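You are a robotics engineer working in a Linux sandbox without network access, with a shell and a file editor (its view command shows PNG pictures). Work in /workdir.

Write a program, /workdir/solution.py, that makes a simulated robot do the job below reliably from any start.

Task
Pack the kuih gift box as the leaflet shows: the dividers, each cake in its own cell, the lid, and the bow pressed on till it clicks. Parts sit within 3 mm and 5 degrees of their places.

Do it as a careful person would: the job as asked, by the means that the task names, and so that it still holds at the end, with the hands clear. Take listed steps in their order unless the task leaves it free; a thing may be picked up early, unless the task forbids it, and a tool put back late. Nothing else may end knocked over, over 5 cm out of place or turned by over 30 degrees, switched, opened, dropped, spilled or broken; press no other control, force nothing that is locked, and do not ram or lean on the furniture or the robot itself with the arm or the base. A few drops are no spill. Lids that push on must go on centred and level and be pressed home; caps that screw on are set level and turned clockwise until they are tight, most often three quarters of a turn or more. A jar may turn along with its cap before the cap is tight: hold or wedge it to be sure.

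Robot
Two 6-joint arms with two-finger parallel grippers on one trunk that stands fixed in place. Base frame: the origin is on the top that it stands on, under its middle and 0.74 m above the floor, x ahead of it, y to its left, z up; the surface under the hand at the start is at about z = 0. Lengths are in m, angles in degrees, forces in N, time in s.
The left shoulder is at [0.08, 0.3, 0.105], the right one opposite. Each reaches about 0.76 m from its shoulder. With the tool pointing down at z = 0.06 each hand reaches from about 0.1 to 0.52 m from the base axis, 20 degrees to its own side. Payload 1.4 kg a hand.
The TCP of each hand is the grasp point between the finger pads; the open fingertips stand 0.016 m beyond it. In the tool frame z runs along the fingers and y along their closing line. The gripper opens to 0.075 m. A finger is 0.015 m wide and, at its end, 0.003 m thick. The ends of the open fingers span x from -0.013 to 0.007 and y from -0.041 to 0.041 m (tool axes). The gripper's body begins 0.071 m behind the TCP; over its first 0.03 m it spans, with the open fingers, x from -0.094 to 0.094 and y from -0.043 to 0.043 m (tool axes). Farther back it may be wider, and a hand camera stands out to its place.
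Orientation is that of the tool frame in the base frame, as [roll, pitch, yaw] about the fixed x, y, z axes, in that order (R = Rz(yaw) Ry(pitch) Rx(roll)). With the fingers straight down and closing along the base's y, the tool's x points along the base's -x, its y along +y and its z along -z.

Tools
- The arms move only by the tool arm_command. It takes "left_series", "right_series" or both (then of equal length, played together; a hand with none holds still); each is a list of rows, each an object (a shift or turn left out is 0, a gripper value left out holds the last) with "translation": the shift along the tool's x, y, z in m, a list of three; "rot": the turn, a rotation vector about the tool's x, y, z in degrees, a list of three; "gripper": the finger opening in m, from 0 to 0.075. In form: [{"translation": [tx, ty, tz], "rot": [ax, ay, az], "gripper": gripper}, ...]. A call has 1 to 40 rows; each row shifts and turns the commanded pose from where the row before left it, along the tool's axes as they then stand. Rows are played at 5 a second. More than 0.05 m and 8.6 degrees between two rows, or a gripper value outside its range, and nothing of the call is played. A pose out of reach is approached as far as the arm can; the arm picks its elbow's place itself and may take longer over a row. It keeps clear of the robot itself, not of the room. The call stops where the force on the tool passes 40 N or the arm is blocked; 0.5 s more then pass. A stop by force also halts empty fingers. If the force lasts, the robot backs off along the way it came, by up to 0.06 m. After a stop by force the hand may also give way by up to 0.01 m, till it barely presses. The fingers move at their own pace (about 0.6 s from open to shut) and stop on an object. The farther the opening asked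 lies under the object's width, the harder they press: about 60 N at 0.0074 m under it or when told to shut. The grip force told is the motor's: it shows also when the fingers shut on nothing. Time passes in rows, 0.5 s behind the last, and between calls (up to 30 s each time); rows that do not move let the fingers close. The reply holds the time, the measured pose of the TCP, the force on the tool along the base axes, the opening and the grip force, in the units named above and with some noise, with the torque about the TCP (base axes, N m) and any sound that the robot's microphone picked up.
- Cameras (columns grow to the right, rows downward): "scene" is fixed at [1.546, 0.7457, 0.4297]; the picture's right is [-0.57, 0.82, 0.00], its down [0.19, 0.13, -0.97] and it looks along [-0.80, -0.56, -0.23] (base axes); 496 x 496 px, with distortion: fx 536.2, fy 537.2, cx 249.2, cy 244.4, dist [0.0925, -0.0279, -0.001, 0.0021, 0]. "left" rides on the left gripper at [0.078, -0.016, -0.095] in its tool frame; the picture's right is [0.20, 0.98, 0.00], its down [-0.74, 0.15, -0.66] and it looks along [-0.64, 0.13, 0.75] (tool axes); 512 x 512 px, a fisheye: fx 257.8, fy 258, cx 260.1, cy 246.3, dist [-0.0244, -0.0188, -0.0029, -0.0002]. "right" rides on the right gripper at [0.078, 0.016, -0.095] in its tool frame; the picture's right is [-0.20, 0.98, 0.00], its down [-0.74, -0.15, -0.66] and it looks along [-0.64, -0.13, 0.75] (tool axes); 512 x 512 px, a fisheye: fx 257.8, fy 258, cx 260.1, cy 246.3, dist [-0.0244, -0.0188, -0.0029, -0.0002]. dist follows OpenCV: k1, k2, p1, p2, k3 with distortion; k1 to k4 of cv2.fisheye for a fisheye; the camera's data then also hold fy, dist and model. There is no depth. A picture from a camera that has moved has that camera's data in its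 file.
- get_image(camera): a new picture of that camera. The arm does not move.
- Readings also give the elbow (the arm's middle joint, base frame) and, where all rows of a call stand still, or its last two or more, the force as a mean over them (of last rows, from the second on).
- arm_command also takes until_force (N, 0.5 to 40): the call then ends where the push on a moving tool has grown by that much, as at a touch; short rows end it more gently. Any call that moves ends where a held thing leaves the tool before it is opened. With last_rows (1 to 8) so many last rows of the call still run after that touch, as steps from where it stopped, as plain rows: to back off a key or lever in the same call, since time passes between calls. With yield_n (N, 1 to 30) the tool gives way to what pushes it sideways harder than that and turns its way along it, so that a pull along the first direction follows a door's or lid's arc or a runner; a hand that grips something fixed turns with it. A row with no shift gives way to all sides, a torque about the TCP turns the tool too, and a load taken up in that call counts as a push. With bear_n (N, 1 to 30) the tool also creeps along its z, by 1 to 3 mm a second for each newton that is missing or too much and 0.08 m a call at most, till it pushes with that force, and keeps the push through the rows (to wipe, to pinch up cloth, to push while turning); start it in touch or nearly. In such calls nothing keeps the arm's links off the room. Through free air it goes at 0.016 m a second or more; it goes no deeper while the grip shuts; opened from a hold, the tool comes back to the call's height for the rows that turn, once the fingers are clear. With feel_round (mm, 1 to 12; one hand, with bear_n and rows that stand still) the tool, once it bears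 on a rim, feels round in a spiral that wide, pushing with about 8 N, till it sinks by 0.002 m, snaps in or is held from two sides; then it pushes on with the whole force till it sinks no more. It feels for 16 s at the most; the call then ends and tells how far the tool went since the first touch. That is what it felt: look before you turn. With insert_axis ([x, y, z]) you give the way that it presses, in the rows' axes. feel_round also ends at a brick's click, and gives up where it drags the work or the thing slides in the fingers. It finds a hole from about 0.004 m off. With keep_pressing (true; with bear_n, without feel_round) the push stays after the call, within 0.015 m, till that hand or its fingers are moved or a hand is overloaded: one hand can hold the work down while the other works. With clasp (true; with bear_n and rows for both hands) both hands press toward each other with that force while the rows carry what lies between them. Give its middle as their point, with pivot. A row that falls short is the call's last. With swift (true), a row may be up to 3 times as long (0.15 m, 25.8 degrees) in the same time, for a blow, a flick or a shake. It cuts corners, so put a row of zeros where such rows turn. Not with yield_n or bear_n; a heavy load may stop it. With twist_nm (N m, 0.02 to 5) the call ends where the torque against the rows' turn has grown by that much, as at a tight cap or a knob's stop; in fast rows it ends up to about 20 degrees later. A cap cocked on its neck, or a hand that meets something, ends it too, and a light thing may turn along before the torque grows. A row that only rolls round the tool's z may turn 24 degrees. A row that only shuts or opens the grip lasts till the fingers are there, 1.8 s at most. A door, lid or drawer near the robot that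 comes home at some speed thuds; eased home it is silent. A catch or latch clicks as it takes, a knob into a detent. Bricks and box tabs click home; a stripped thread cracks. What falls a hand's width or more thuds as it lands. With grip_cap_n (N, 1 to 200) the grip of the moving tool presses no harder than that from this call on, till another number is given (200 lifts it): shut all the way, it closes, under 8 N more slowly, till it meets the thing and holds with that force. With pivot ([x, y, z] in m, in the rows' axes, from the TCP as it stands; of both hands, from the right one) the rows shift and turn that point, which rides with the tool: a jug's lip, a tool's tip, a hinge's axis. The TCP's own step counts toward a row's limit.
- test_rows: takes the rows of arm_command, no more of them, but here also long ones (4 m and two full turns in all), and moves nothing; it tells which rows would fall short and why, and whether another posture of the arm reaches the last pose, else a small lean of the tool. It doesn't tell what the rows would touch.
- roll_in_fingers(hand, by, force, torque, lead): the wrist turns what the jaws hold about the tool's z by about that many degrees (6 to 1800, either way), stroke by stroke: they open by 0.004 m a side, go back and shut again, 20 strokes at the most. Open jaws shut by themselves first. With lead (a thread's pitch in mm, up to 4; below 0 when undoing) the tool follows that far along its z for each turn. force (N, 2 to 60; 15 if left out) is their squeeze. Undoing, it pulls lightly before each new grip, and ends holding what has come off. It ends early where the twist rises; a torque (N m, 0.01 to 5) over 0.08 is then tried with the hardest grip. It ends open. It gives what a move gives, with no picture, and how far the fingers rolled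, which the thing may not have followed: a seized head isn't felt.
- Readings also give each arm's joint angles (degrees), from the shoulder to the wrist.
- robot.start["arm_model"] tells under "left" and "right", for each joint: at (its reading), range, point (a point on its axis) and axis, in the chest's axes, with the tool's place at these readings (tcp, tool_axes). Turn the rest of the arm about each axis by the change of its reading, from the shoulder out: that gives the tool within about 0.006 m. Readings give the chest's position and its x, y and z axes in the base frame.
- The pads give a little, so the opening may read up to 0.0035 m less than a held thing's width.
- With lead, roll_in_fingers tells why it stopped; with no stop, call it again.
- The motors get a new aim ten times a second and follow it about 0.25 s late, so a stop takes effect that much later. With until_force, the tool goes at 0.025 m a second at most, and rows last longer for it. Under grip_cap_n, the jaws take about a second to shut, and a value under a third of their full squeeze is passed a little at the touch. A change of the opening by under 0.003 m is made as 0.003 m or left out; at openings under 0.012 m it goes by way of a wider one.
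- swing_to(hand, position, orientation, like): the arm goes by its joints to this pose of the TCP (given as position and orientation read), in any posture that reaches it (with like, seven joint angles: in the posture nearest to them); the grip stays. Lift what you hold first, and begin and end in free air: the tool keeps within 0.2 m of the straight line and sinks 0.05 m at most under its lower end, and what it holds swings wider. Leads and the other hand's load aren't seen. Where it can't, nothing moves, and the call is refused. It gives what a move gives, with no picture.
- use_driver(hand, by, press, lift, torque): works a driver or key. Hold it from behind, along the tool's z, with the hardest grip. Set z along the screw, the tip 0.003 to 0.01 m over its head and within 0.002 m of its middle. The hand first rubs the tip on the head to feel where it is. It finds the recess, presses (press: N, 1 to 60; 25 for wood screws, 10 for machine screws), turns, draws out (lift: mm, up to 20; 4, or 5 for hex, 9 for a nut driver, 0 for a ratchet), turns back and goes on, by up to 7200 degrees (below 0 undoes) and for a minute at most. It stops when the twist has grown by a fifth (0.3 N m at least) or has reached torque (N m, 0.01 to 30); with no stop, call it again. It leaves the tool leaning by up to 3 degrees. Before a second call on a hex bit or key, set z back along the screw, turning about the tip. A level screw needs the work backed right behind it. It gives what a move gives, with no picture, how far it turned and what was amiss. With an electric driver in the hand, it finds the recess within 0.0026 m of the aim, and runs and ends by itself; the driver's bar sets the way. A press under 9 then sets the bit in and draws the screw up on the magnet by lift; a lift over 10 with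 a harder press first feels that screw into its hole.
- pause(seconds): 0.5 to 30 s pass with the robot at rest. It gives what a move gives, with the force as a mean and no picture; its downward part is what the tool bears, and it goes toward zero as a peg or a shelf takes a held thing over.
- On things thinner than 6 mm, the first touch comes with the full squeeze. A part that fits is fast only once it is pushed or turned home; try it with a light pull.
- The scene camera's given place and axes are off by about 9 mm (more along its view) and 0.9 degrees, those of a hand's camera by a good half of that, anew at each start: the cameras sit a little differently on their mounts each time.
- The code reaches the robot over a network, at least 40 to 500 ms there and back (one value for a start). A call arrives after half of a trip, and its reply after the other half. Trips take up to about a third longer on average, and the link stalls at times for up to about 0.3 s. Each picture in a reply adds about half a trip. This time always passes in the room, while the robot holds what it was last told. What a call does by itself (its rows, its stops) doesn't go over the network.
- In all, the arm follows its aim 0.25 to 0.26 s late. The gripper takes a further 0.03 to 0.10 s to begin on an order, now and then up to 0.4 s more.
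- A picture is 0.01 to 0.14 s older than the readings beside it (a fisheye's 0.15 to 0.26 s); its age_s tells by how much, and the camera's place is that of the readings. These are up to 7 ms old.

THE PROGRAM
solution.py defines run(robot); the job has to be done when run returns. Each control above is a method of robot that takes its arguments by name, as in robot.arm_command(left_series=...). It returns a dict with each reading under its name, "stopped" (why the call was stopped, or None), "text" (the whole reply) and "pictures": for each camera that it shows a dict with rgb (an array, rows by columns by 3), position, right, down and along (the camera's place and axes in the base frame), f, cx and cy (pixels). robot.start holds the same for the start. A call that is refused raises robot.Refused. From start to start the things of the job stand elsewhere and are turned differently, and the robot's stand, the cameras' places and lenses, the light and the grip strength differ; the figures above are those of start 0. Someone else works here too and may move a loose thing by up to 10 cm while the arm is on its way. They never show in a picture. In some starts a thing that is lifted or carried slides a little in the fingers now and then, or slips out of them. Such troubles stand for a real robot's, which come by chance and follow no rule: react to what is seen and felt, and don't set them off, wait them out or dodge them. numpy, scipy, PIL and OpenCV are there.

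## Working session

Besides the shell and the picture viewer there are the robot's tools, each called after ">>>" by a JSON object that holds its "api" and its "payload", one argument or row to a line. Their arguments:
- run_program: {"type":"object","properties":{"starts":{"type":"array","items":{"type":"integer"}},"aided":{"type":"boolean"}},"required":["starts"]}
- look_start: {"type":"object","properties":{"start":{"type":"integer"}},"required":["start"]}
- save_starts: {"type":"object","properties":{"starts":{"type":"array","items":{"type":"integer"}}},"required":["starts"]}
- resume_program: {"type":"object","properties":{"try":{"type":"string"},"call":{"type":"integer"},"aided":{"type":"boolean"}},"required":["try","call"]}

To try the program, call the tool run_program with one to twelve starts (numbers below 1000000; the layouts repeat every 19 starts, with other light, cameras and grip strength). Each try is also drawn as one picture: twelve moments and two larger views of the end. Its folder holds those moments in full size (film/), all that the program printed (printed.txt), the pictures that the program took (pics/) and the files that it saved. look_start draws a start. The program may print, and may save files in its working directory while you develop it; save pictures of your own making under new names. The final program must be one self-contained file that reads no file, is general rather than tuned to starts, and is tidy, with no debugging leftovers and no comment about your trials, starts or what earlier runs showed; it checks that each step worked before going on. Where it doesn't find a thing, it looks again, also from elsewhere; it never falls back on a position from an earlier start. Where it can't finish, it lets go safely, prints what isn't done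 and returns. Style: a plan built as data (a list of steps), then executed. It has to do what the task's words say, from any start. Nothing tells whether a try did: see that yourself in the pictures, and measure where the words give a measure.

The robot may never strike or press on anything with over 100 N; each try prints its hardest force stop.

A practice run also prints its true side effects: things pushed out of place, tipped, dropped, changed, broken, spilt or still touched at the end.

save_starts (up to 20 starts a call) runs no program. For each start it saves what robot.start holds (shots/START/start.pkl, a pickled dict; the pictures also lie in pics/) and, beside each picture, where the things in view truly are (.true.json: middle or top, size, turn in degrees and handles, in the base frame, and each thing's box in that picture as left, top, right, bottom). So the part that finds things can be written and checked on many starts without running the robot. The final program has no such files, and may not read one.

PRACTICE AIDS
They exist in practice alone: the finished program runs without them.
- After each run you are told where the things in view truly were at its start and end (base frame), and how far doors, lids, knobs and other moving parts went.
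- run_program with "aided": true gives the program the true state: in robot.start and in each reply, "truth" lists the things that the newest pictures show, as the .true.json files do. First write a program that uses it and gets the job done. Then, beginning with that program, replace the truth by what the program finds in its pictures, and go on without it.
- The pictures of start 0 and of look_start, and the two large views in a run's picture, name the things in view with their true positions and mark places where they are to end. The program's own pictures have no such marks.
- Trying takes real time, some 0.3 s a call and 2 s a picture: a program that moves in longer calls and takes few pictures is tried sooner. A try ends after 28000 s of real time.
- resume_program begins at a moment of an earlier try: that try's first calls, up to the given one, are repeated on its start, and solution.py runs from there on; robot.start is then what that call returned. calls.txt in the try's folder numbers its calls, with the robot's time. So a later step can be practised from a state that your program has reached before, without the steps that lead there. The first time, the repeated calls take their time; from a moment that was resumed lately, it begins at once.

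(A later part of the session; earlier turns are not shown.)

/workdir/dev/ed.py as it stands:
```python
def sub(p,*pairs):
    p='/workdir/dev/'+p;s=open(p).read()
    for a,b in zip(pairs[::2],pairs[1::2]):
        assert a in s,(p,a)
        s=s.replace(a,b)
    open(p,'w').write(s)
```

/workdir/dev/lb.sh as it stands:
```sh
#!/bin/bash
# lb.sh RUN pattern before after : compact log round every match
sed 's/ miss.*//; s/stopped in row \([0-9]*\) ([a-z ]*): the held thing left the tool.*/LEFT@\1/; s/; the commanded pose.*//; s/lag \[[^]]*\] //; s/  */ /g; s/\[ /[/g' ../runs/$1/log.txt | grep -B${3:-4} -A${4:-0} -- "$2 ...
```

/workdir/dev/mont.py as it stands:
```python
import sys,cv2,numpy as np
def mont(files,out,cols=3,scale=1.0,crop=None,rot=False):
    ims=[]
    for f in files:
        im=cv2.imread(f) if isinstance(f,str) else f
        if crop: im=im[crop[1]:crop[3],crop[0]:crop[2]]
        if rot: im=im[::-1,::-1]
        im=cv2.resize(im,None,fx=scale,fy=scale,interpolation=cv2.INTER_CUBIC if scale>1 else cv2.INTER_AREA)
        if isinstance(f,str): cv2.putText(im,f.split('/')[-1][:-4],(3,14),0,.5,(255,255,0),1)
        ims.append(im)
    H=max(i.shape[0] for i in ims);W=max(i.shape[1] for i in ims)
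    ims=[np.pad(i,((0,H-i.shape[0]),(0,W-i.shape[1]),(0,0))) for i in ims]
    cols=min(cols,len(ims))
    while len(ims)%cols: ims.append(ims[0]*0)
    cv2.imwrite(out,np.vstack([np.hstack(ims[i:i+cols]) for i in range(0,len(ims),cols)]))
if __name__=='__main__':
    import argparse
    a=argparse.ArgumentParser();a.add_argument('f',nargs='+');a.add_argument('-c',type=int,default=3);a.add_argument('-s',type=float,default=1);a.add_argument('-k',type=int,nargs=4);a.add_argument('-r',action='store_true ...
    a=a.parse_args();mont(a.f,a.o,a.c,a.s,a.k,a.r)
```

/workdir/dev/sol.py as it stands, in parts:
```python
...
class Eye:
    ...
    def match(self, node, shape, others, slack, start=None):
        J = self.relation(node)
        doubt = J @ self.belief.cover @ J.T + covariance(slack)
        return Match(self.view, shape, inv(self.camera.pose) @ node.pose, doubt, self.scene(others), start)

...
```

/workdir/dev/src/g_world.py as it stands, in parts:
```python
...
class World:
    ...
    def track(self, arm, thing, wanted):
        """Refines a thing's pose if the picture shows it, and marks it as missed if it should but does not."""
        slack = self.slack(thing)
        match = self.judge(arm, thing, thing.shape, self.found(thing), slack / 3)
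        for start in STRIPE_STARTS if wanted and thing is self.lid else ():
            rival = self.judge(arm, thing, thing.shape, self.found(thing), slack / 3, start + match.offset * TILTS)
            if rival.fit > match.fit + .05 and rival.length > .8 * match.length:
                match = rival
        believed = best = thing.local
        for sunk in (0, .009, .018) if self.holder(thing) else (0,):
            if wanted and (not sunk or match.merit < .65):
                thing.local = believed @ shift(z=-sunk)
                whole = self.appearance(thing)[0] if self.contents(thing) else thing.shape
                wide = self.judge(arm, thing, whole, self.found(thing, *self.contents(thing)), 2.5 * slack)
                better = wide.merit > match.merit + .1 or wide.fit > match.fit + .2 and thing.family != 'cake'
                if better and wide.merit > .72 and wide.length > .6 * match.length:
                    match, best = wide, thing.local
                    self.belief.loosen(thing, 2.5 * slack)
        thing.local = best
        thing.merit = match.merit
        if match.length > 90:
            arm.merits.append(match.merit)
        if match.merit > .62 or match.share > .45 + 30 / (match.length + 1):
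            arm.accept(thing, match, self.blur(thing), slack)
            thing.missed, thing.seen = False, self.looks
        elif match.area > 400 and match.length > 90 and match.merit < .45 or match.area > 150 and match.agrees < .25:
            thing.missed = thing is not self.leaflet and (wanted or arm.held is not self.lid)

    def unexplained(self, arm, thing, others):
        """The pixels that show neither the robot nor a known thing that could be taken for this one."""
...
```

```bash
cd /workdir/dev; cat src/j_work.py src/k_plan.py
```

```text
# ---------------------------------------------------------------- the work

TRIES = 12
SET_DOWN = spread(1.5, 1.5, 1.5, 1, 1, 2)       # how far a thing may move as the fingers shut on it or let it go
ON_TABLE = spread(2, 2, .3, .1, .1, 1.5)


class Packer(Planner):
    """Does the steps of the plan, and checks each."""

    def confirm(self, arm, *things):
        """Makes sure by a picture that these things are there, and about where they were thought to be."""
        expected = [thing.pose for thing in things]
        self.look(arm, *things)
        for thing, pose in zip(things, expected):
            if thing.missed or thing.seen < self.looks - 1:
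                raise Setback(f'the {thing.kind} is not seen', thing)
            if thing.parent is not arm.tool and self.astray(thing, pose, .012, 10 * DEG):
                raise Setback(f'the {thing.kind} is not where it was')

    @staticmethod
    def astray(thing, pose, *limits):
        """Whether a thing is farther from a pose than a distance or an angle, in all turns of its symmetry."""
        spin = yaw_of(inv(pose) @ thing.pose)
        spin -= wrap(spin, thing.period) * (thing.period > 45 * DEG)
        return (apart(pose @ about(2, spin), thing.pose) > limits).any()

    def shift_tool(self, arm, *goals, **how):
        if arm.line(*goals, **how):
            raise Setback('the hand was stopped')

    def lower(self, arm, *goals, within=6 * MM, stride=.004):
        """Lowers a held part slowly, and makes sure that it has not come to rest on something."""
        self.shift_tool(arm, *goals, stride=stride)
        if (arm.pose - goals[-1])[2, 3] > within:
            raise Setback(f'the {arm.held.kind} is caught on its way down')

    def back_off(self, arm):
        """Lifts the tool clear: straight up, or backward too where the reach runs out."""
        upward = raised(arm.pose, .05)
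        if arm.strain(arm.joints_for(upward)) < .6:
            self.shift_tool(arm, upward, loosely=True)
        else:
            self.shift_tool(arm, *[raised(arm.pose, *lift) for lift in PICK_LIFTS[1:]], stride=.008, loosely=True)

    def clear(self, arm):
        """Backs off if the tool is down among the things."""
        if arm.pose[2, 3] < .07 + .025 * (self.lid.parent is self.box):
            self.back_off(arm)

    @staticmethod
    def grips(arm, hold):
        """Whether the shut fingers have a thing of the right width between them."""
        if hold.shut:
            return arm.opening < hold.width + 4 * MM and (arm.opening > hold.shut + MM or arm.squeeze > 2)
        return .35 * hold.width < arm.opening < hold.width + 4 * MM and arm.squeeze > 5

    def seize(self, arm, thing, grasp):
        """Brings the open fingers round a thing, looking on the way, and shuts them."""
        hold, gape = HOLDS[thing.kind], self.gape(thing)
        wide = hold.width + hold.spare
        self.go(self.use(arm), arm.joints_for(raised(thing.pose @ grasp, *PICK_LIFTS[-1])), grip=wide)
        if gape < wide:
            arm.grip(gape)
        self.confirm(arm, thing)
        self.shift_tool(arm, raised(thing.pose @ grasp, *PICK_LIFTS[1]))
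        self.confirm(arm, thing)
        arm.settle(thing.pose @ grasp, MM * (1 + arm.strain(arm.q)))
        if hold.shut:
            arm.grip(hold.width + RUN_UP)
        arm.grip(hold.shut, hold.force)
        if not self.grips(arm, hold):
            arm.grip(gape)
            raise Setback(f'the grip on the {thing.kind} is amiss', thing)
        arm.held, thing.stood, thing.taken_at, thing.taken_from = thing, thing.pose, arm.pose, thing.parent
        squared = untwist(inv(arm.pose) @ thing.pose @ grasp) * [1, 0, 1, 0, 1, 0]
        thing.put(arm.tool, arm.pose @ twist(squared) @ inv(grasp), np.zeros(6))
        self.belief.loosen(thing, .6 * thing.play())

    def release(self, arm, parent, spare=8 * MM):
        thing, arm.held = arm.held, None
        thing.put(parent, thing.pose, SET_DOWN)
        arm.grip(HOLDS[thing.kind].width + spare)

    def lay_flat(self, thing, doubt, parent=None):
        pose = thing.pose
        thing.put(parent, flat(*pose[:2, 3], yaw_of(pose), self.level(thing.kind, pose)), doubt)

    def slide(self, haul):
        """Takes the box by its wall, and leads it over the table."""
        arm = haul.arm
        self.seize(arm, self.box, haul.grasp)
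        self.shift_tool(arm, *raised(haul.poses[1:], 1.5 * MM), haul.poses[-1], stride=.012)
        self.release(arm, None, 14 * MM)
        self.lay_flat(self.box, ON_TABLE)
        self.back_off(arm)
        self.confirm(arm, self.box)

    def tug(self, haul):
        """Takes a divider by its tip, swings the rack with it and draws it along its slot."""
        arm, divider, rack = haul.arm, haul.thing, self.rack
        self.seize(arm, divider, haul.grasp)
        rack.home = rack.pose if rack.home is None else rack.home
        poses = haul.poses @ inv(haul.poses[0]) @ arm.pose
        arm.line(*poses[1:], stride=.006)
        arm.line(arm.pose)
        self.release(arm, None, 14 * MM)
        rack.local = divider.pose @ inv(haul.after[divider])
        self.lay_flat(rack, spread(6, 2, .3, .1, .1, 2))
        divider.put(rack, rack.pose @ haul.after[divider], IN_RACK * [3, 2, 1, 4, 1, 4])
        self.back_off(arm)
        self.confirm(arm, divider)

    def stroke(self, haul):
        """Draws the lid along with a fingertip that bears lightly on it."""
        arm, lid, grasp = self.use(haul.arm), self.lid, haul.grasp
        self.go(arm, arm.joints_for(raised(lid.pose @ grasp, *PICK_LIFTS[-1])), grip=haul.opening)
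        self.confirm(arm, lid)
        self.shift_tool(arm, raised(lid.pose @ grasp, *PICK_LIFTS[1]))
        self.confirm(arm, lid)
        start = lid.pose
        arm.settle(raised(start @ grasp, 6 * MM), MM)
        self.shift_tool(arm, raised(start @ grasp, -10 * MM), stride=.004)
        if abs(arm.pose - start @ grasp)[2, 3] > 4.5 * MM:
            raise Setback('the fingertip has missed the lid', lid)
        touch = arm.pose
        stopped = arm.line(*raised(haul.path[1:] @ inv(haul.path[0]) @ start @ grasp, -10 * MM), stride=.007)
        lid.put(None, frame((arm.pose - touch)[:3, 3] * [1, 1, 0]) @ start, ROUGH / 2)
        if stopped:
            raise Setback('the hand was stopped', lid)
        self.back_off(arm)
        self.inspect(lid)

    def stage(self, parts, hauls=()):
        """Slides the box to where these parts go in with ease, and out of the way of these hauls."""
        stand = self.stand(parts, hauls)
        if stand:
            drag, turn = stand
            if (apart(drag.path[0], drag.path[-1]) > (.008, 2 * DEG)).any():
                self.slide(drag)
            self.box.relabel(turn)

    def draw_dividers(self, parts):
        """Brings far dividers within reach; the box makes way if need be."""
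        self.stage(parts, self.tugs(self.box))
        for _ in range(6):
            hauls = self.tugs()
            if not hauls:
                return
            self.tug(hauls[0])

    def draw_lid(self, parts):
        """Brings a far lid within reach, stroke by stroke; the box makes way if need be."""
        for _ in range(4):
            if self.lid_lack(self.lid.pose) < .02:
                return
            haul, unhindered = self.lid_haul(), self.lid_haul(self.box)
            lack = self.lid_lack(haul.path[-1]) if haul else np.inf
            if unhindered and self.lid_lack(unhindered.path[-1]) < lack - .015:
                self.stage(parts, [unhindered])
                haul = self.lid_haul()
            if haul is None:
                return
            self.stroke(haul)

    def bearing(self, way, offset):
        """The tool pose that has the held part at its place, but for an offset in the place's axes."""
        return self.seat(way.thing, way.place) @ offset @ inv(way.thing.local)

    def seat(self, thing, place):
        """A place in the base frame; the bow's goes by the lid as it truly sits."""
        pose = self.box.pose @ place
        return frame(apply(self.lid.pose, [(0, 0, STUD_FOOT)])[0], pose[:3, :3]) if thing is self.bow else pose

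    def set_cake(self, way):
        arm = way.arm
        self.shift_tool(arm, self.bearing(way, shift(z=.04)))
        self.confirm(arm, way.thing, self.box)
        self.lower(arm, self.bearing(way, shift(z=.038)), self.bearing(way, shift(z=.004)), stride=.008)
        arm.settle(self.bearing(way, shift(z=MM)), .7 * MM)
        self.release(arm, self.box)
        self.lay_flat(way.thing, ON_TABLE, self.box)

    def slot_divider(self, way):
        """Dips the far end in behind the rim, leads it to the far wall and lowers the near end after it."""
        arm, pose = way.arm, lambda *stage: self.bearing(way, dipped(way.grasp, *stage))
        if self.setbacks:
            self.witness(arm)
        self.shift_tool(arm, pose(.05, -.009, 2), pose(.036, -.009, DIP))
        for height in (.033, .032):
            self.confirm(arm, way.thing, self.box)
            arm.settle(pose(height, -.009, DIP), MM, .12)
        heights = FLOOR + np.arange(0, .011, MM)
        q = arm.joints_for(np.array([pose(height, 0, 0) for height in heights]))
        low = heights[np.argmax(np.r_[self.room(arm, q, .011)[:-1] > MM, True])]
        self.shift_tool(arm, pose(.032, .002, DIP), stride=.004)
        self.lower(arm, pose(.031, .003, 0), pose(.02, .003, 0), within=9 * MM)
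        home = pose(low - 2 * MM, .002, 0)
        self.lower(arm, home, within=14 * MM)
        short = (arm.pose - home)[2, 3] - 2 * MM
        if short > 3 * MM:      # the far end hangs low in the fingers, and has met the floor first
            dip = -short / (LENGTH / 2 + abs(way.grasp[0, 3])) / DEG
            self.lower(arm, pose(low - 2 * MM + short, .002, dip), within=7 * MM)
        self.release(arm, self.box)
        way.thing.put(self.box, self.box.pose @ way.place, IN_SLOTS)

    def press_on(self, way):
        """Lowers the lid or the bow onto its seat, centred and level; the lid is pressed home as it is held."""
        arm, under = way.arm, self.lid if way.thing is self.bow else self.box
        aside = (self.dice.uniform(-.5, .5, 2) * MM - self.drift / 3) * min(self.setbacks, 2)
        self.shift_tool(arm, self.bearing(way, shift(z=.024)))
        for height in (.02, .017 if way.thing is self.bow else .019):
            self.confirm(arm, way.thing, under)
            arm.settle(self.bearing(way, shift(*aside, height)), .6 * MM, way.thing.shape.radius)
        goal = self.bearing(way, shift(*aside, .004))
        self.shift_tool(arm, goal, stride=.004)
        short = (arm.pose - goal)[:3, 3]
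        self.drift = np.clip(short[:2], -2 * MM, 2 * MM)
        if short[2] > 6 * MM or norm(short[:2]) > 4.5 * MM:
            raise Setback(f'the {way.thing.kind} is caught on its way down', way.thing, under)
        self.clicked = arm.press(8 if way.thing is self.lid else 2) and way.thing is self.bow
        self.release(arm, self.box, 12 * MM)
        self.belief.loosen(way.thing, ASKEW / 2)

    def click_bow(self):
        """Presses on the bow's top with the shut fingertips till it clicks."""
        top = lambda: apply(self.bow.pose, [(0, 0, self.bow.shape.high[2])])[0]
        arm, pose = self.poke(top())
        self.go(self.use(arm), arm.joints_for(raised(pose, .03)))
        arm.grip(0, 20)
        self.confirm(arm, self.bow, self.lid)
        pose = frame(top() - (pose @ [.003, 0, .0145, 0])[:3], pose[:3, :3])
        arm.settle(raised(pose, .005))
        self.shift_tool(arm, pose)
        self.clicked = arm.press(37)
        self.back_off(arm)
        self.look(arm, self.bow, self.lid)

    def sits(self, part):
        """Whether a part is seen at its place; before saying no, looks again from elsewhere."""
        thing = self.packed.get(part)
        within = (min(1.6 + .2 * self.setbacks, 2.2) if part.family == 'cake' else 3.5) * MM
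        if thing is None or thing.parent is not self.box:
            return False
        for again in (False, True):
            if again or thing.seen != self.looks or part.family == 'divider':
                self.inspect(thing)
            if part.family == 'divider':
                ends = apply(inv(self.box.pose @ part.place) @ thing.pose, brick((-.085, .085), [0], [HEIGHT]))
                if (abs(ends[:, 1:] - [0, HEIGHT]) < 3.5 * MM).all():
                    thing.put(self.box, self.box.pose @ part.place, SNUG)
                    return True
            elif thing is self.lid:
                if self.lid_is_home():
                    return True
            elif not self.astray(thing, self.seat(thing, part.place), within, 3.5 * DEG):
                return True
        return False

    def lid_is_home(self):
        """The lid lies low and level only with the rim inside it; then it also tells where the box stands."""
        lid, box = self.lid, self.box
        level = flat(*lid.pose[:2, 3], yaw_of(lid.pose), LID_SEAT)
        if self.astray(lid, level, 3 * MM, 2 * DEG) or self.astray(lid, box.pose, .05, 20 * DEG):
            return False
        box.local = shift(*(level - box.pose)[:2, 3]) @ box.local
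        lid.put(box, level, 3 * SNUG)
        return True

    def choose(self, part, ahead):
        """A way to put a part in; the lid or the box is first brought within reach where that is needed."""
        way = self.way(part)
        if part.kind == 'lid' and self.lid.parent is None and not (way and way.cost < 1.5):
            self.draw_lid([part])
            way = self.way(part)
        if way is None:
            self.stage([part, *ahead])
            way = self.way(part)
        if way is None:
            under = self.lid if self.covered(self.box) else self.box
            raise Setback(f'there is no way to take the {part.kind} to its place', *self.spares(part), under)
        return way

    def bring(self, part, way):
        """Takes a part and brings it to its place."""
        arm, thing = way.arm, way.thing
        if arm.held is None:
            self.seize(arm, thing, way.grasp)
            self.packed[part] = thing
            self.back_off(arm)
            self.confirm(arm, thing)
        self.go(self.use(arm), arm.joints_for(self.bearing(way, shift(z=PUT_LIFTS[-1][0]))))
        self.confirm(arm, thing, self.lid if thing is self.bow else self.box)
        dict(divider=self.slot_divider, cake=self.set_cake, lid=self.press_on, bow=self.press_on)[part.family](way)
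        self.back_off(arm)
        self.look(arm, thing, *[self.box] * (not self.covered(self.box)))

    def pack(self, part, ahead):
        """Puts a part in its place, unless it is there, and checks it; those ahead count if the box must move."""
        if not self.sits(part):
            self.bring(part, self.choose(part, ahead))
            if not self.sits(part):
                raise Setback(f'the {part.kind} does not sit right')
        if part.kind == 'bow' and not self.clicked:
            self.click_bow()
            if not (self.clicked and self.sits(part)):
                raise Setback('the bow has not clicked home')

    def set_upright(self, cake):
        """Turns a tumbled cake over, as often as it takes to make it stand flat."""
        for _ in range(5):
            cake.tumble()
            for _ in range(SIGHTS):
                self.inspect(cake)
            self.prefer_upright(cake)
            pose, level = cake.pose, self.level(cake.kind, cake.pose)
            if not self.astray(cake, flat(*pose[:2, 3], yaw_of(pose), level), 7 * MM, 7 * DEG):
                cake.tumbled, cake.facing = False, np.zeros(2)
                return self.lay_flat(cake, ON_TABLE, self.box if level == FLOOR else None)
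            arm, grasp, goal = self.righting(cake)
            self.seize(arm, cake, grasp)
            self.back_off(arm)
            self.go(arm, arm.joints_for(raised(goal, PUT_LIFTS[-1][0])))
            self.lower(arm, goal, stride=.006)
            self.release(arm, None)
            cake.facing = cake.pose[:2, 2]
            self.back_off(arm)
        raise Setback(f'the {cake.kind} will not stand upright')

    def recover(self, doubted):
        """Gets the hands clear after a setback, looks for what is in doubt and sets up what has fallen."""
        for arm in self.arms:
            thing = arm.held
            if thing:
                arm.send(arm.aim[None].repeat(4, 0))
            if thing is self.box:
                self.release(arm, None, 14 * MM)
                self.lay_flat(thing, ON_TABLE)
            elif thing and not self.grips(arm, HOLDS[thing.kind]):
                arm.held, doubted = None, {thing, *doubted}
                self.lay_flat(thing, ROUGH)
                if thing.family == 'cake':
                    thing.tumble()
            self.clear(arm)
        for thing in [thing for thing in self.things if thing in doubted or thing.tumbled]:
            arm = self.holder(thing)
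            if arm and thing is not self.bow and not thing.tumbled:     # the round bow can hang askew unseen
                self.park(arm)
                if self.look(arm, thing):
                    continue
            if arm:
                self.put_back(arm)
            (self.set_upright if thing.tumbled else self.inspect)(thing)

    def put_back(self, arm):
        """Returns a held part to where it was taken from."""
        thing = arm.held
        self.go(self.use(arm), arm.joints_for(raised(thing.taken_at, *PICK_LIFTS[-1])))
        self.shift_tool(arm, *[raised(thing.taken_at, *lift) for lift in PICK_LIFTS[1::-1]], stride=.004)
        self.release(arm, thing.taken_from)
        if thing.family != 'divider':
            self.lay_flat(thing, 3 * ON_TABLE, thing.parent)
        self.back_off(arm)

    def persist(self, job, *details):
        """Does a job, and takes it up afresh after a setback."""
        doubted = None
        for self.setbacks in range(TRIES):
            try:
                if doubted is not None:
                    self.recover(doubted)
                return job(self, *details)
            except (Setback, self.robot.Refused) as setback:
                print('Setback:', setback)
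                doubted = getattr(setback, 'doubted', ())
        raise Setback('too many setbacks')

    def let_go(self):
        """Puts back what a hand still holds, and tucks both arms in."""
        for arm in self.arms:
            try:
                self.persist(Packer.withdraw, arm)
            except Setback:
                print(f'The {arm.side} arm could not be tucked in.')

    def withdraw(self, arm):
        if arm.held:
            self.put_back(arm)
        self.clear(arm)
        self.park(arm)
# ---------------------------------------------------------------- the plan

@dataclass(eq=False)
class Part:
    """One part of the leaflet: its picture's number, its kind and its place in the box's axes."""
    picture: int
    kind: str
    place: np.ndarray

    @property
    def family(self):
        return self.kind.split()[-1]


@dataclass
class Step:
    """One step of the plan: what it is called, the packer's job that does it, and that job's arguments."""
    title: str
    job: Callable
    details: tuple = ()


def in_cell(picture, tint, column, row):
    return Part(picture, tint + ' cake', shift(column * PITCH, row * PITCH, FLOOR))


def packing(parts, later=()):
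    """A step for each of these parts; they and the later ones are to go in with the box in one place."""
    return [Step(f'put in the {part.kind} of picture {part.picture}', Packer.pack, (part, [*parts[k + 1:], *later]))
            for k, part in enumerate(parts)]


DIVIDERS = [Part(2, 'yellow divider', flat(0, PITCH / 2, 0, FLOOR)),
            Part(2, 'yellow divider', flat(0, -PITCH / 2, 0, FLOOR)),
            Part(3, 'white divider', flat(PITCH / 2, 0, np.pi / 2, FLOOR)),
            Part(3, 'white divider', flat(-PITCH / 2, 0, np.pi / 2, FLOOR))]
CAKES = [in_cell(4, 'yellow', 1, 1), in_cell(4, 'pink', 0, 1), in_cell(4, 'blue', -1, 1),
         in_cell(5, 'red', 0, 0), in_cell(5, 'green', 1, 0), in_cell(5, 'green', -1, 0),
         in_cell(6, 'blue', 1, -1), in_cell(6, 'pink', 0, -1), in_cell(6, 'yellow', -1, -1)]
LID = Part(7, 'lid', shift(z=LID_SEAT))
BOW = Part(8, 'bow', shift(z=LID_SEAT + STUD_FOOT))

PLAN = [
    Step('lift the hands', Packer.rise),
    Step('find everything', Packer.survey),
    Step('draw far dividers within reach', Packer.draw_dividers, (DIVIDERS,)),
    Step('stand the box for the dividers', Packer.stage, (DIVIDERS,)),
    *packing(DIVIDERS),
    Step('draw a far lid within reach', Packer.draw_lid, ([*CAKES, LID, BOW],)),
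    Step('stand the box for the cakes', Packer.stage, ([*CAKES, LID, BOW],)),
    *packing(CAKES, [LID, BOW]),
    *[Step(f'check the {cake.kind} of picture {cake.picture} again', Packer.pack, (cake, [])) for cake in CAKES],
    Step('press the lid on', Packer.pack, (LID, [BOW])),
    Step('press the bow on till it clicks', Packer.pack, (BOW, [])),
]


def run(robot):
    packer, left = Packer(robot), list(PLAN)
    try:
        while left:
            packer.persist(left[0].job, *left[0].details)
            left.pop(0)
    except Setback as setback:
        print(f'Gave up: {setback}. Not done:', '; '.join(step.title for step in left))
    packer.let_go()
    if not left:
        print('The box is packed.')
```

```bash
cd /workdir/dev; cat src/h_moves.py; cat xf.py; cat build.py; cat rl.py
```

```text
# ---------------------------------------------------------------- getting about

def leaning(tilt):
    """The tool pointing down and ahead along x, tilted by so many degrees from upright."""
    return about(1, np.pi - np.asarray(tilt) * DEG)


def raised(poses, up, back=0.):
    return shift(z=up) @ poses @ shift(z=-back)


def stance(arm, heading, out, up, tilt):
    """The posture with the TCP at this heading (degrees), distance and height from the arm's base."""
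    facing = frame(arm.chain.base) @ about(2, np.asarray(heading) * DEG)
    return arm.chain.joints(facing @ shift(out, 0, up) @ leaning(tilt))


TUCKED = (.2, .32, 45)
# Where each hand looks from when things are sought: heading toward the other arm, distance, height, tilt.
LOOKOUTS = [(0, .22, .32, 45), (35, .28, .25, 22), (65, .27, .25, 22), (35, .3, .32, 50), (-10, .28, .25, 22)]
FAR_LOOKOUTS = [(heading, out, up, tilt) for out, up, tilt in ((.45, .2, 40), (.3, .17, 10), (.56, .16, 45))
                for heading in (20, 45, -5, 70, -30, 90)]
TRAVEL = np.array([.45, .35, .3, .2, .15, .1])      # roughly how far each joint carries the hand (m a radian)


class Mover(World):
    """Moves the arms so that they keep clear of everything."""

    def __init__(self, robot):
        super().__init__(robot)
        self.dice = np.random.default_rng(1)

    def room(self, arm, q, opening=None, but=(), load=None, alone=False):
        """The least gap between the arm in each posture, with its load, and anything else."""
        balls, other = arm.balls(q, opening), self.other(arm)
        hand, own = balls[..., :-9, :], balls[..., -9:-6, :]
        balls = np.delete(balls, -9, -2)
        if load is not None:
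            balls = np.concatenate([carry(arm.flange.pose_at(q) @ load[1], load[0].bulk.balls), balls], -2)
        theirs = other.balls(other.q)[np.r_[0, 1, -25:0]]
        gaps = [(balls[..., 2] - balls[..., 3]).min(-1), TRUNK.gap(np.eye(4), np.delete(balls, [-8, -7], -2))]
        for some, more, spare in [(hand, own, .01)] + [(balls[..., ::2, :], theirs, .05)] * (not alone):
            apart = norm(some[..., :, None, :3] - more[..., None, :, :3]) - some[..., 3:] - more[..., None, :, 3]
            gaps.append(apart.min((-1, -2)) - spare)
        for thing in self.found(arm.held, *but):
            gaps.append(thing.bulk.gap(thing.pose, balls) - .008 * (thing is self.leaflet))
        return np.min(gaps, 0)

    def route(self, arm, goal, margin=.014):
        """The shortest clear way to a posture over straight stretches of the joints, or None."""
        load = arm.held and (arm.held, arm.held.local)
        ends = np.array([arm.q, goal])
        tools, rooms = arm.flange.pose_at(ends), self.room(arm, ends, load=load)
        lifted = [arm.joints_for(raised(tools, up, back))
                  for up, back in ((.02, .02), (.04, 0), (.05, .05), (.1, .05), (.15, .15))]
        headings = np.sort(ends[:, 0]) / DEG + [-40, 40]
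        drawn = stance(arm, *self.dice.uniform([headings[0], .2, .1, 10], [headings[1], .55, .35, 55], (40, 4)).T)
        drawn[:, 4:] = self.dice.random((40, 1)) * ends[self.dice.integers(2, size=40), 4:]
        stops = np.concatenate([*lifted, stance(arm, ends[:, 0] / DEG, *TUCKED), drawn])
        stops = stops[np.isfinite(arm.strain(stops))]
        stops = np.r_[ends, stops[self.room(arm, stops, load=load) > margin]]
        lengths = norm((stops[:, None] - stops) * TRAVEL) + .03
        checked = set()
        while True:
            before = dijkstra(lengths, indices=1, return_predecessors=True)[1]
            if before[0] < 0:
                return None
            way = [0]
            while way[-1] != 1:
                way.append(before[way[-1]])
            for a, b in set(zip(way, way[1:])) - checked:
                q = np.linspace(stops[a], stops[b], int(lengths[a, b] / .012) + 2)
                away = norm(arm.flange.pose_at(q)[:, None, :3, 3] - tools[:, :3, 3])
                if (self.room(arm, q, load=load) < np.minimum((rooms - MM + .15 * away).min(1), margin)).any():
                    lengths[a, b] = lengths[b, a] = 0
                    break
                checked.add((a, b))
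            else:
                return stops[way[1:]]

    def go(self, arm, goal, grip=None):
        """Travels to a posture."""
        way = self.route(arm, goal)
        if way is None:
            raise Setback('no clear way')
        for q in way:
            if arm.follow([q], .025 if arm.held else .04, free=True, grip=grip):
                raise Setback('the arm was stopped on its way')

    def park(self, arm):
        """Tucks an arm in, turned away from the other one."""
        q = stance(arm, np.array([40, 25, 10, -5, -20, -35]) * np.sign(arm.chain.base[1]), *TUCKED)
        q = q[np.argmax(np.minimum(self.room(arm, q), .025))]
        if norm(q - arm.q) > .1:
            self.go(arm, q)

    def use(self, arm):
        """Gets the other arm out of this one's way."""
        self.park(self.other(arm))
        return arm

    def rise(self):
        """Lifts both hands from where they start, before anything is known of the table."""
        for arm in self.arms:
            arm.follow([stance(arm, arm.q[0] / DEG, *place) for place in ((.33, .2, 15), (.22, .32, 45))], .04)

    def scan(self, lookouts, done):
        """Looks from one lookout after the other until done says so."""
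        for arm in self.arms:
            for k, (heading, *place) in enumerate(lookouts):
                q = stance(arm, -heading * np.sign(arm.chain.base[1]), *place)
                if done():
                    return True
                if np.isfinite(arm.strain(q)) and self.room(arm, q, .075) > .02 and self.route(arm, q) is not None:
                    self.go(arm, q, grip=None if arm.held else (.075, .05, .03, .015)[k % 4])
                    self.look(arm)
            self.go(arm, stance(arm, 0, *TUCKED))
        return done()

    def vantages(self, arm, point):
        """Postures from which this hand's camera has the point in free view, the best first."""
        heading = np.arctan2(*(point - arm.chain.base)[1::-1])
        turn, tilt, far = self.dice.uniform([-40, 0, .2], [40, 55, .5], (300, 3)).T
        poses = (frame(point) @ about(2, heading + turn * DEG) @ leaning(tilt)
                 @ frame(far[:, None] * [.25, 0, -.97] - arm.camera.local[:3, 3]))
        q = arm.joints_for(poses)
        cost = arm.strain(q) + 8 * far + tilt / 60 + self.dice.random(300) * .5 + 3 * (arm.held is not None)
        best = np.argsort(cost)[:min(40, np.isfinite(cost).sum())]
        best = best[self.room(arm, q[best]) > .025]
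        return [(cost[k], arm, q[k]) for k in best]

    def inspect(self, thing):
        """Looks at a thing from close by, from elsewhere if need be, and at last all over the table."""
        for _ in range(3):
            choices = [choice for arm in self.arms for choice in self.vantages(arm, thing.pose[:3, 3])[:1]]
            if choices:
                _, arm, q = min(choices, key=lambda choice: choice[0])
                self.go(self.use(arm), q)
                if self.look(arm, thing):
                    return
        thing.missed = True
        if thing.family == 'cake' and not thing.tumbled:
            thing.tumble()
            raise Setback(f'the {thing.kind} is gone from its place')
        if thing.parent is self.box:
            thing.put(None, thing.pose, ROUGH)
        if not any(self.scan(lookouts, lambda: not thing.missed) for lookouts in (LOOKOUTS, FAR_LOOKOUTS)):
            raise Setback(f'the {thing.kind} is nowhere to be seen')

    def witness(self, holder):
        """Lets the other hand look at what this one holds, for the fingers hide much of it from their own camera."""
        for _, arm, q in self.vantages(self.other(holder), holder.held.pose[:3, 3])[:3]:
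            if self.route(arm, q) is not None:
                self.go(arm, q)
                self.look(arm, holder.held)
                return self.park(arm)

    def survey(self):
        """Finds everything, and learns on the way how the arms and cameras truly stand.

        Where the pictures do not agree well with one another, it begins again from the better guess at the wrists.
        """
        for enough in (.81, .78, .74, .7):
            self.forget()
            self.scan(LOOKOUTS, lambda: False)
            if min(np.mean(arm.merits or [0]) for arm in self.arms) > enough:
                break
        else:
            raise Setback('the pictures do not agree')
        if self.leaflet.found:
            self.scan(FAR_LOOKOUTS, lambda: not self.unfound())
        if self.unfound():
            raise Setback('not found: ' + ', '.join(self.unfound()))
import sys;sys.path.insert(0,'/workdir/dev')
from harness import *
def job(W):
    try:steps(W,range(len(PLAN)));print('ALL DONE')
    except Setback as e:print('GAVE UP',e);ck(W,'fail')
    W.let_go()
def run(robot):main(robot,job)
import glob,sys
def source(upto='z'):
    return '\n\n'.join(open(f).read().rstrip('\n')+'\n' for f in sorted(glob.glob('/workdir/dev/src/*.py')) if f.split('/')[-1][0]<=upto)
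def load(upto='z',name='sol'):
    open(f'/workdir/dev/{name}.py','w').write(source(upto))
if __name__=='__main__':
    load()
    if len(sys.argv)>1:open('/workdir/solution.py','w').write(source() if sys.argv[1]=='final' else open(sys.argv[1]).read())
"""rl.py RUN k look0 look1: replays a try from checkpoint k with the current code, as far as the calls agree."""
from harness import *
import os,re
run,k,a,b=sys.argv[1],sys.argv[2],int(sys.argv[3]),int(sys.argv[4])
R=Replay(f'/workdir/runs/{run}/rec.pkl');W=load(f'/workdir/runs/{run}/ck_{k}.pkl',R)
m=re.search(r"resume='(.*?)'",open(f'/workdir/runs/{run}/solution.py').read())
first=int(re.search(r'CK \w+ (\d+)',open(f'/workdir/runs/{run}/log.txt').read()).group(1)) if m else 0
R.n=CFG['base']-first;CFG.update(base=first,out='/tmp/rp');os.makedirs('/tmp/rp',exist_ok=True)
CFG['poses']=True
old=World.look
def look(W,arm,*w):
    r=old(W,arm,*w)
    if W.looks>=b:raise Replay.End()
    return r
World.look=look
try:steps(W,range(int(k),len(PLAN)))
except (Replay.End,Setback) as e:print('end',e)
for l in LOG:
    if not l.startswith(' ') and not(l.startswith('look') and int(l.split()[1])<a):print(l[:200])
```

```bash
cd /workdir/dev; ls ../runs/095_start148 | head -20; ./lb.sh 095_start148 "not seen" 8 3 | cut -c1-220 | head -70
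```

```text
L001.jpg
L002.jpg
L003.jpg
L004.jpg
L005.jpg
L006.jpg
L007.jpg
L008.jpg
L009.jpg
L010.jpg
L011.jpg
L012.jpg
L013.jpg
L014.jpg
L015.jpg
L016.jpg
L017.jpg
L018.jpg
L019.jpg
L020.jpg
SITS yellow cake True [-0. -0.2 0. ] 0.0 0.1
CK 11 222
STEP put in the pink cake of picture 4
WAY pink cake right 1.0 tilt 20 at [0. 3.9 21.5]
 223 t501 r 8 p [325.3 62.2 79.7] F [-2.8 -5. -1.5] w50.0 g0.1 
look 70 right pc:46,90/212/2961/77 
 225 t505 r 7 p [329.7 71.8 41.3] F [-1.9 -3.2 1.2] w50.0 g0.0 
look 71 right pc:47,87/260/4520/23 MISSED pc 
SETBACK the pink cake is not seen
 227 t509 r 8 p [330.4 72.3 90.9] F [-0.2 -0.9 -1.9] w50.0 g0.0 
 228 t511 r 4 p [350. 54.6 117.3] F [-3.1 -3.1 -2.5] w50.0 g0.1 
look 72 right pc:57,93/186/2302/119 
WAY pink cake right 1.0 tilt 20 at [0. 3.9 21.5]
 230 t515 r 4 p [326.8 63.7 80.4] F [2.9 3.8 1.5] w50.0 g0.1 
look 73 right pc:47,87/212/2997/80 
 232 t519 r 7 p [331.7 73.6 40.3] F [1.3 1.1 2.1] w50.0 g0.0 
look 74 right pc:44,89/266/4764/16 MISSED pc 
SETBACK the pink cake is not seen
 234 t523 r 8 p [331.7 74.6 87.8] F [2.6 3.1 1.2] w50.0 g0.1 
 235 t526 r 7 p [325.6 37.1 99.9] F [3.3 4.1 1.5] w50.0 g0.0 
look 75 right pc:51,80/198/2635/51 
WAY pink cake right 1.0 tilt 20 at [0. 3.9 21.5]
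 237 t530 r 7 p [327.9 64.9 78.4] F [-3.2 -4.8 -1.4] w50.0 g0.0 
look 76 right pc:40,81/214/3058/74 
 239 t534 r 7 p [332.4 74. 41.2] F [0.4 -0.7 1.4] w50.0 g0.0 
look 77 right pc:44,88/266/4718/16 MISSED pc 
SETBACK the pink cake is not seen
 241 t538 r 8 p [332.6 74.7 89.8] F [-0.4 -0.5 -1. ] w50.0 g0.0 
 242 t541 r 10 p [312.6 45.9 115.3] F [0.2 -1. -1.1] w50.0 g0.0 
look 78 right pc:67,88/186/2499/89 
```

```bash
cd /workdir/dev; python3 mont.py ../runs/095_start148/L070.jpg ../runs/095_start148/L071.jpg ../runs/095_start148/L074.jpg ../runs/095_start148/L072.jpg -c 2 -s .6; ./lb.sh 095_start148 "look 78 " 0 14 | cut -c1-200; ls ../runs/095_start148/pics | head -3; ls ../runs/095_start148/pics | wc -l
```

```text
look 78 right pc:67,88/186/2499/89 
WAY pink cake right 1.1 tilt 28 at [0. 4.6 21.6]
 244 t546 r 10 p [324.2 62.2 77.7] F [1.4 1.9 1.5] w50.0 g0.0 
look 79 right pc:46,82/220/3244/71 
 246 t550 r 6 p [331. 71.5 40.9] F [-1.1 0.4 3.4] w50.0 g0.1 
look 80 right pc:58,86/260/4698/49 
 248 t553 r 4 p [331.6 72.8 25.4] F [1.2 1.8 1.2] w50.0 g0.1 
 249 t555 r 2 p [331.6 72.6 25.2] F [-1.8 -2.6 -0. ] w39.2 g0.0 
 250 t558 r 5 p [331.5 73.5 25.1] F [-0.9 -0.7 0.3] w29.7 g3.2 
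 251 t560 r 8 p [331.1 72.7 72.5] F [-0.3 -0.7 -1.7] w29.4 g1.6 
look 81 right pc:26,30/206/4042/28 inhand [7.5 -0. 20.9 -111.6 -111.5 27.9]
 253 t565 r 12 p [399.8 -100.8 76.6] F [2.7 1.9 -0.2] w29.4 g1.5 
look 82 right pc:84,90/144/3613/61 box:56,81/1470/27880/121 inhand [7.6 -0. 21.1 -111.6 -111.6 27.9]
 255 t568 r 2 p [399.5 -100.8 69.8] F [3.4 1.8 1.2] w29.4 g1.6 
look 83 right pc:70,89/148/3617/56 box:55,83/1430/29584/123 inhand [7.6 -0. 21.1 -111.6 -111.6 27.9]
000_left.json
000_left.png
000_right.json
326
```

View /workdir/dev/v.png

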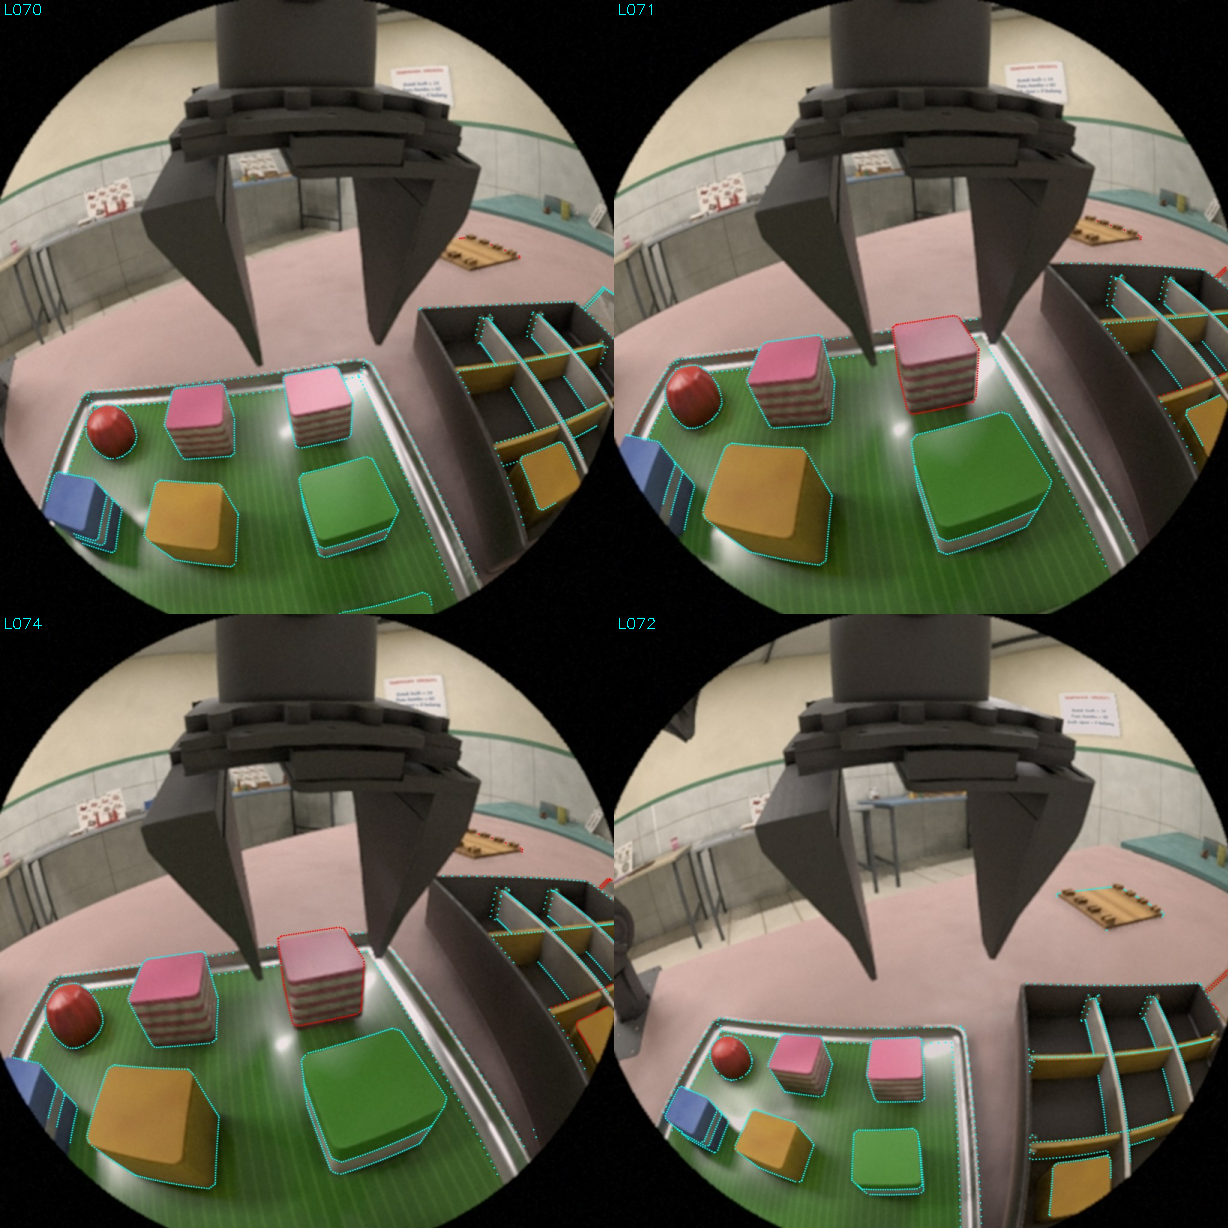

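```bash
cd /workdir/dev; cat > p_.py <<'E'
from ed import sub
sub('src/g_world.py',"""        elif match.area > 400 and match.length > 90 and match.merit < .45 or match.area > 150 and match.agrees < .25:
            thing.missed = thing is not self.leaflet and (wanted or arm.held is not self.lid)
""","""        elif match.area > 400 and match.length > 90 and match.merit < .45 or match.area > 150 and match.agrees < .25:
            plain = match.crisp > .8 and match.share > .35 and match.length > 150      # a sheen can hide its tint
            thing.missed = not plain and thing is not self.leaflet and (wanted or arm.held is not self.lid)
""")
E
python3 p_.py; python3 build.py; python3 rl.py 095_start148 11 70 72; awk 'length>120{print FILENAME": "FNR}' src/*.py; cat harness.py | head -120
```

```text
end 228
CK 11 222
STEP put in the pink cake of picture 4
WAY pink cake right 1.0 tilt 20 at [ 0.   3.9 21.5]
look 70 right pc:46,90/212/2961/77   | pc [332.4  74.8  18.1] t0 y149 m0.72
look 71 right pc:47,87/260/4520/23   | pc [332.4  74.8  18.1] t0 y149 m0.49
"""dev: runs a function on a Packer with logging, drawn pictures, checkpoints and a recording."""
import sys,os,time,traceback,pickle,copy;sys.path.insert(0,'/workdir/dev')
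import sol,dbg,cv2,numpy as np
from sol import *
from rec import Recorder,Replay
np.set_printoptions(precision=1,suppress=True,linewidth=200)
U=spread(1,1,1,1,1,1)
AGE=sol.PICTURE_AGE;sol.PICTURE_AGE=0
PARTS=DIVIDERS+CAKES+[LID,BOW]
LOG=[];CFG=dict(out='.',draw=True,base=0)
def log(*a):LOG.append(' '.join(str(x) for x in a))
def say(*a):log(*a);print(*a)
def calls(R):return CFG['base']+(len(R.log) if isinstance(R,Recorder) else R.n)
def patch(cls,name):
    def deco(f):
        old=getattr(cls,name);old=getattr(old,'orig',old)
        def new(s,*a,**k):return f(old,s,*a,**k)
        new.orig=old;setattr(cls,name,new)
    return deco
@patch(World,'look')
def _(f,W,arm,*wanted):
    r=f(W,arm,*wanted)
    log('look',W.looks,arm.side,dbg.tracks(W,wanted) if wanted else '','MISSED '+','.join(dbg.short(t) for t in W.things if t.missed) if any(t.missed for t in W.things) else '', 'inhand %s'%(untwist(arm.held.local)/U) if arm.held else '')
    if CFG.get('poses'):LOG[-1]+=' | '+' '.join('%s %s t%.0f y%.0f m%.2f'%(dbg.short(t),(t.pose@shift(z=.014))[:3,3]*1e3,np.arccos(min(t.pose[2,2],1))/DEG,yaw_of(t.pose)/DEG,t.merit) for t in (wanted or [])[:1])
    elif any(t.tumbled for t in wanted):LOG[-1]+=' | '+' '.join('%s t%.0f y%.0f m%.2f'%((t.pose@shift(z=.014))[:3,3]*1e3,np.arccos(min(t.pose[2,2],1))/DEG,yaw_of(t.pose)/DEG,t.merit) for t in wanted[:1])
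    if CFG['draw']:cv2.imwrite(f"{CFG['out']}/L{W.looks:03d}.jpg",dbg.draw(W,arm,sol),[1,88])
    return r
@patch(World,'forget')
def _(f,W):
    if W.looks:say('RESURVEY',[round(np.mean(a.merits or [0]),2) for a in W.arms],*[a.flange.errors[3:6]/DEG for a in W.arms])
    f(W)
@patch(World,'judge')
def _(f,W,arm,node,*a):
    m=f(W,arm,node,*a);node.latest=dbg.Brief(m);return m
@patch(Arm,'send')
def _(f,a,poses,grip=None,**kw):
    try:r=f(a,poses,grip,**kw);return r
    except Exception as e:r=repr(e);raise
    finally:
        if 'r' in locals():
            e=a.told(a.reply)
            ex=[x for x in a.reply['text'].split('\n') if not x.startswith(('left','right','time','chest'))]
            log(' ',calls(a.robot),'t%.0f'%a.reply['time'],a.side[0],len(poses),'p',a.pose[:3,3]*1e3,'lag',(poses[-1]-e)[:3,3]*1e3,'F',a.force,'w%.1f g%.1f'%(a.opening*1e3,a.reply[a.side+'_grip_force']),r or '',' '.join(ex)[:200])
@patch(Arm,'follow')
def _(f,a,path,stride,**kw):
    r=f(a,path,stride,**kw);g=a.chain.tool(np.array(path[-1]));e=a.chain.tool(a.q)
    LOG[-1]+=' miss %s %.1f'%((e-g)[:3,3]*1e3,sol.apart(e,g)[1]/DEG);return r
@patch(Setback,'__init__')
def _(f,e,*a):
    f(e,*a);log('SETBACK',a[0])
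class P(pickle.Pickler):
    def persistent_id(s,o):
        if isinstance(o,(Recorder,Replay)):return 'robot'
        if isinstance(o,(View,Match)):return 'none'
        if isinstance(o,Shape):return 'none'
        if isinstance(o,Part):return PARTS.index(o) if o in PARTS else None
        if isinstance(o,dict) and 'pictures' in o:return 'reply'
def ck(W,name):
    log('CK',name,calls(W.robot))
    with open(f"{CFG['out']}/ck_{name}.pkl",'wb') as f:P(f).dump((calls(W.robot),W))
def load(path,R):
    class Un(pickle.Unpickler):
        def persistent_load(s,i):return PARTS[i] if isinstance(i,int) else dict(robot=R,none=None,reply=R.start)[i]
    CFG['base'],W=Un(open(path,'rb')).load()
    for t in W.things:t.shape,t.bulk,t.family=(TOPS if t.parent is W.box and t.kind in TOPS else SHAPES)[t.kind],BULKS[t.kind],t.kind.split()[-1]
    W.setbacks=0;W.drift=np.zeros(2)
    if isinstance(W.belief.members,list):W.belief.members=dict.fromkeys(W.belief.members)
    for a in W.arms:a.merits=getattr(a,'merits',[])
    for t in W.things:t.home=getattr(t,'home',None);t.taken_at=getattr(t,'taken_at',t.home);t.seen=t.seen or -2;t.taken_from=getattr(t,'taken_from',None);t.tumbled=getattr(t,'tumbled',False);t.shape=TUMBLED[t.kind] if t.tumbled else t.shape
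    for t in W.things:t.sights={};t.stood=getattr(t,'stood',np.eye(4));t.facing=getattr(t,'facing',np.zeros(2));t.period=PERIODS.get(t.kind,90)*DEG
    for a in W.arms:a.shunned=getattr(a,'shunned',[])
    return W
def main(robot,job,out='.',resume=None):
    CFG.update(out=out,base=0);LOG.clear();sol.PICTURE_AGE=0 if isinstance(robot,Replay) else AGE
    R=robot if isinstance(robot,Replay) else Recorder(robot);W=load('/workdir/runs/'+resume,R) if resume else Packer(R);t0=time.time()
    try:job(W)
    except Replay.End as e:print('replay ends at',e)
    except Exception:
        print(traceback.format_exc()[-(60 if 'too many' in traceback.format_exc()[-40:] else 500):])
    if R is not robot and 'truth' in robot.start and len(W.packed)>9:
        import score
        try:say(score.score(robot.get_image(camera='scene')['truth']))
        except Exception as e:print('no score',repr(e))
    print('real %.0fs cpu %.0fs looks %d calls %d'%(time.time()-t0,time.process_time(),W.looks,calls(R)))
    open(out+'/log.txt','w').write('\n'.join(LOG)+'\n')
    if R is not robot:R.save();ck(W,'end')
    return W
def err(W,way):return untwist(inv(W.box.pose@way.place)@way.thing.pose)/U
@patch(Packer,'way')
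def _(f,W,step,things=None):
    w=f(W,step,things)
    if things is None:log('WAY',step.kind,w and '%s %.1f tilt %.0f at %s'%(w.arm.side,w.cost,np.arccos(-w.grasp[2,2])/DEG,w.grasp[:3,3]*1e3))
    return w
@patch(Packer,'sits')
def _(f,W,step,*a):
    t=W.packed.get(step)
    if t is None or t.parent is not W.box:return f(W,step,*a)
    last=[t.pose];put=t.put
    t.put=lambda *x:(last.append(t.pose),put(*x))
    try:r=f(W,step,*a)
    finally:del t.put
    T=inv(W.seat(t,step.place))@(last[-1] if len(last)>1 else t.pose)
    log('SITS',step.kind,r,T[:3,3]*1e3,'%.1f %.1f'%(np.arccos(min(T[2,2],1))/DEG,wrap(yaw_of(T),np.pi/2)/DEG));return r
@patch(Packer,'stand')
def _(f,W,steps,*a):
    t=time.process_time();r=f(W,steps,*a)
    log('STAND',len(steps),r and '%s %s %.0f -> %s %.0f rel %.0f'%(r[0].arm.side,r[0].path[0,:2,3]*1e3,yaw_of(r[0].path[0])/DEG,r[0].path[-1,:2,3]*1e3,yaw_of(r[0].path[-1])/DEG,r[1]/DEG),'%.0fs'%(time.process_time()-t));return r
def told(h):return h and '%s %s turn %.0f tilt %.0f at %s by %s'%(dbg.short(h.thing),h.arm.side,yaw_of(inv(h.path[0])@h.path[-1])/DEG,np.arccos(-h.poses[0,2,2])/DEG,h.grasp[:2,3]*1e3,(h.path[-1]-h.path[0])[:2,3]*1e3)
@patch(Packer,'lid_haul')
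def _(f,W,*but):
    h=f(W,*but);log('HAUL',len(but),'lack %.0f'%(1e3*W.lid_lack(W.lid.pose)),told(h));return h
@patch(Packer,'tugs')
def _(f,W,*but):
    hs=f(W,*but);log('TUGS',len(but),np.array([1e3*W.too_far(d.pose) for d in W.contents(W.rack)]),' | '.join(told(h) for h in hs));return hs
def steps(W,ks):
    for k in ks:ck(W,k);log('STEP',PLAN[k].title);W.persist(PLAN[k].job,*PLAN[k].details)
```

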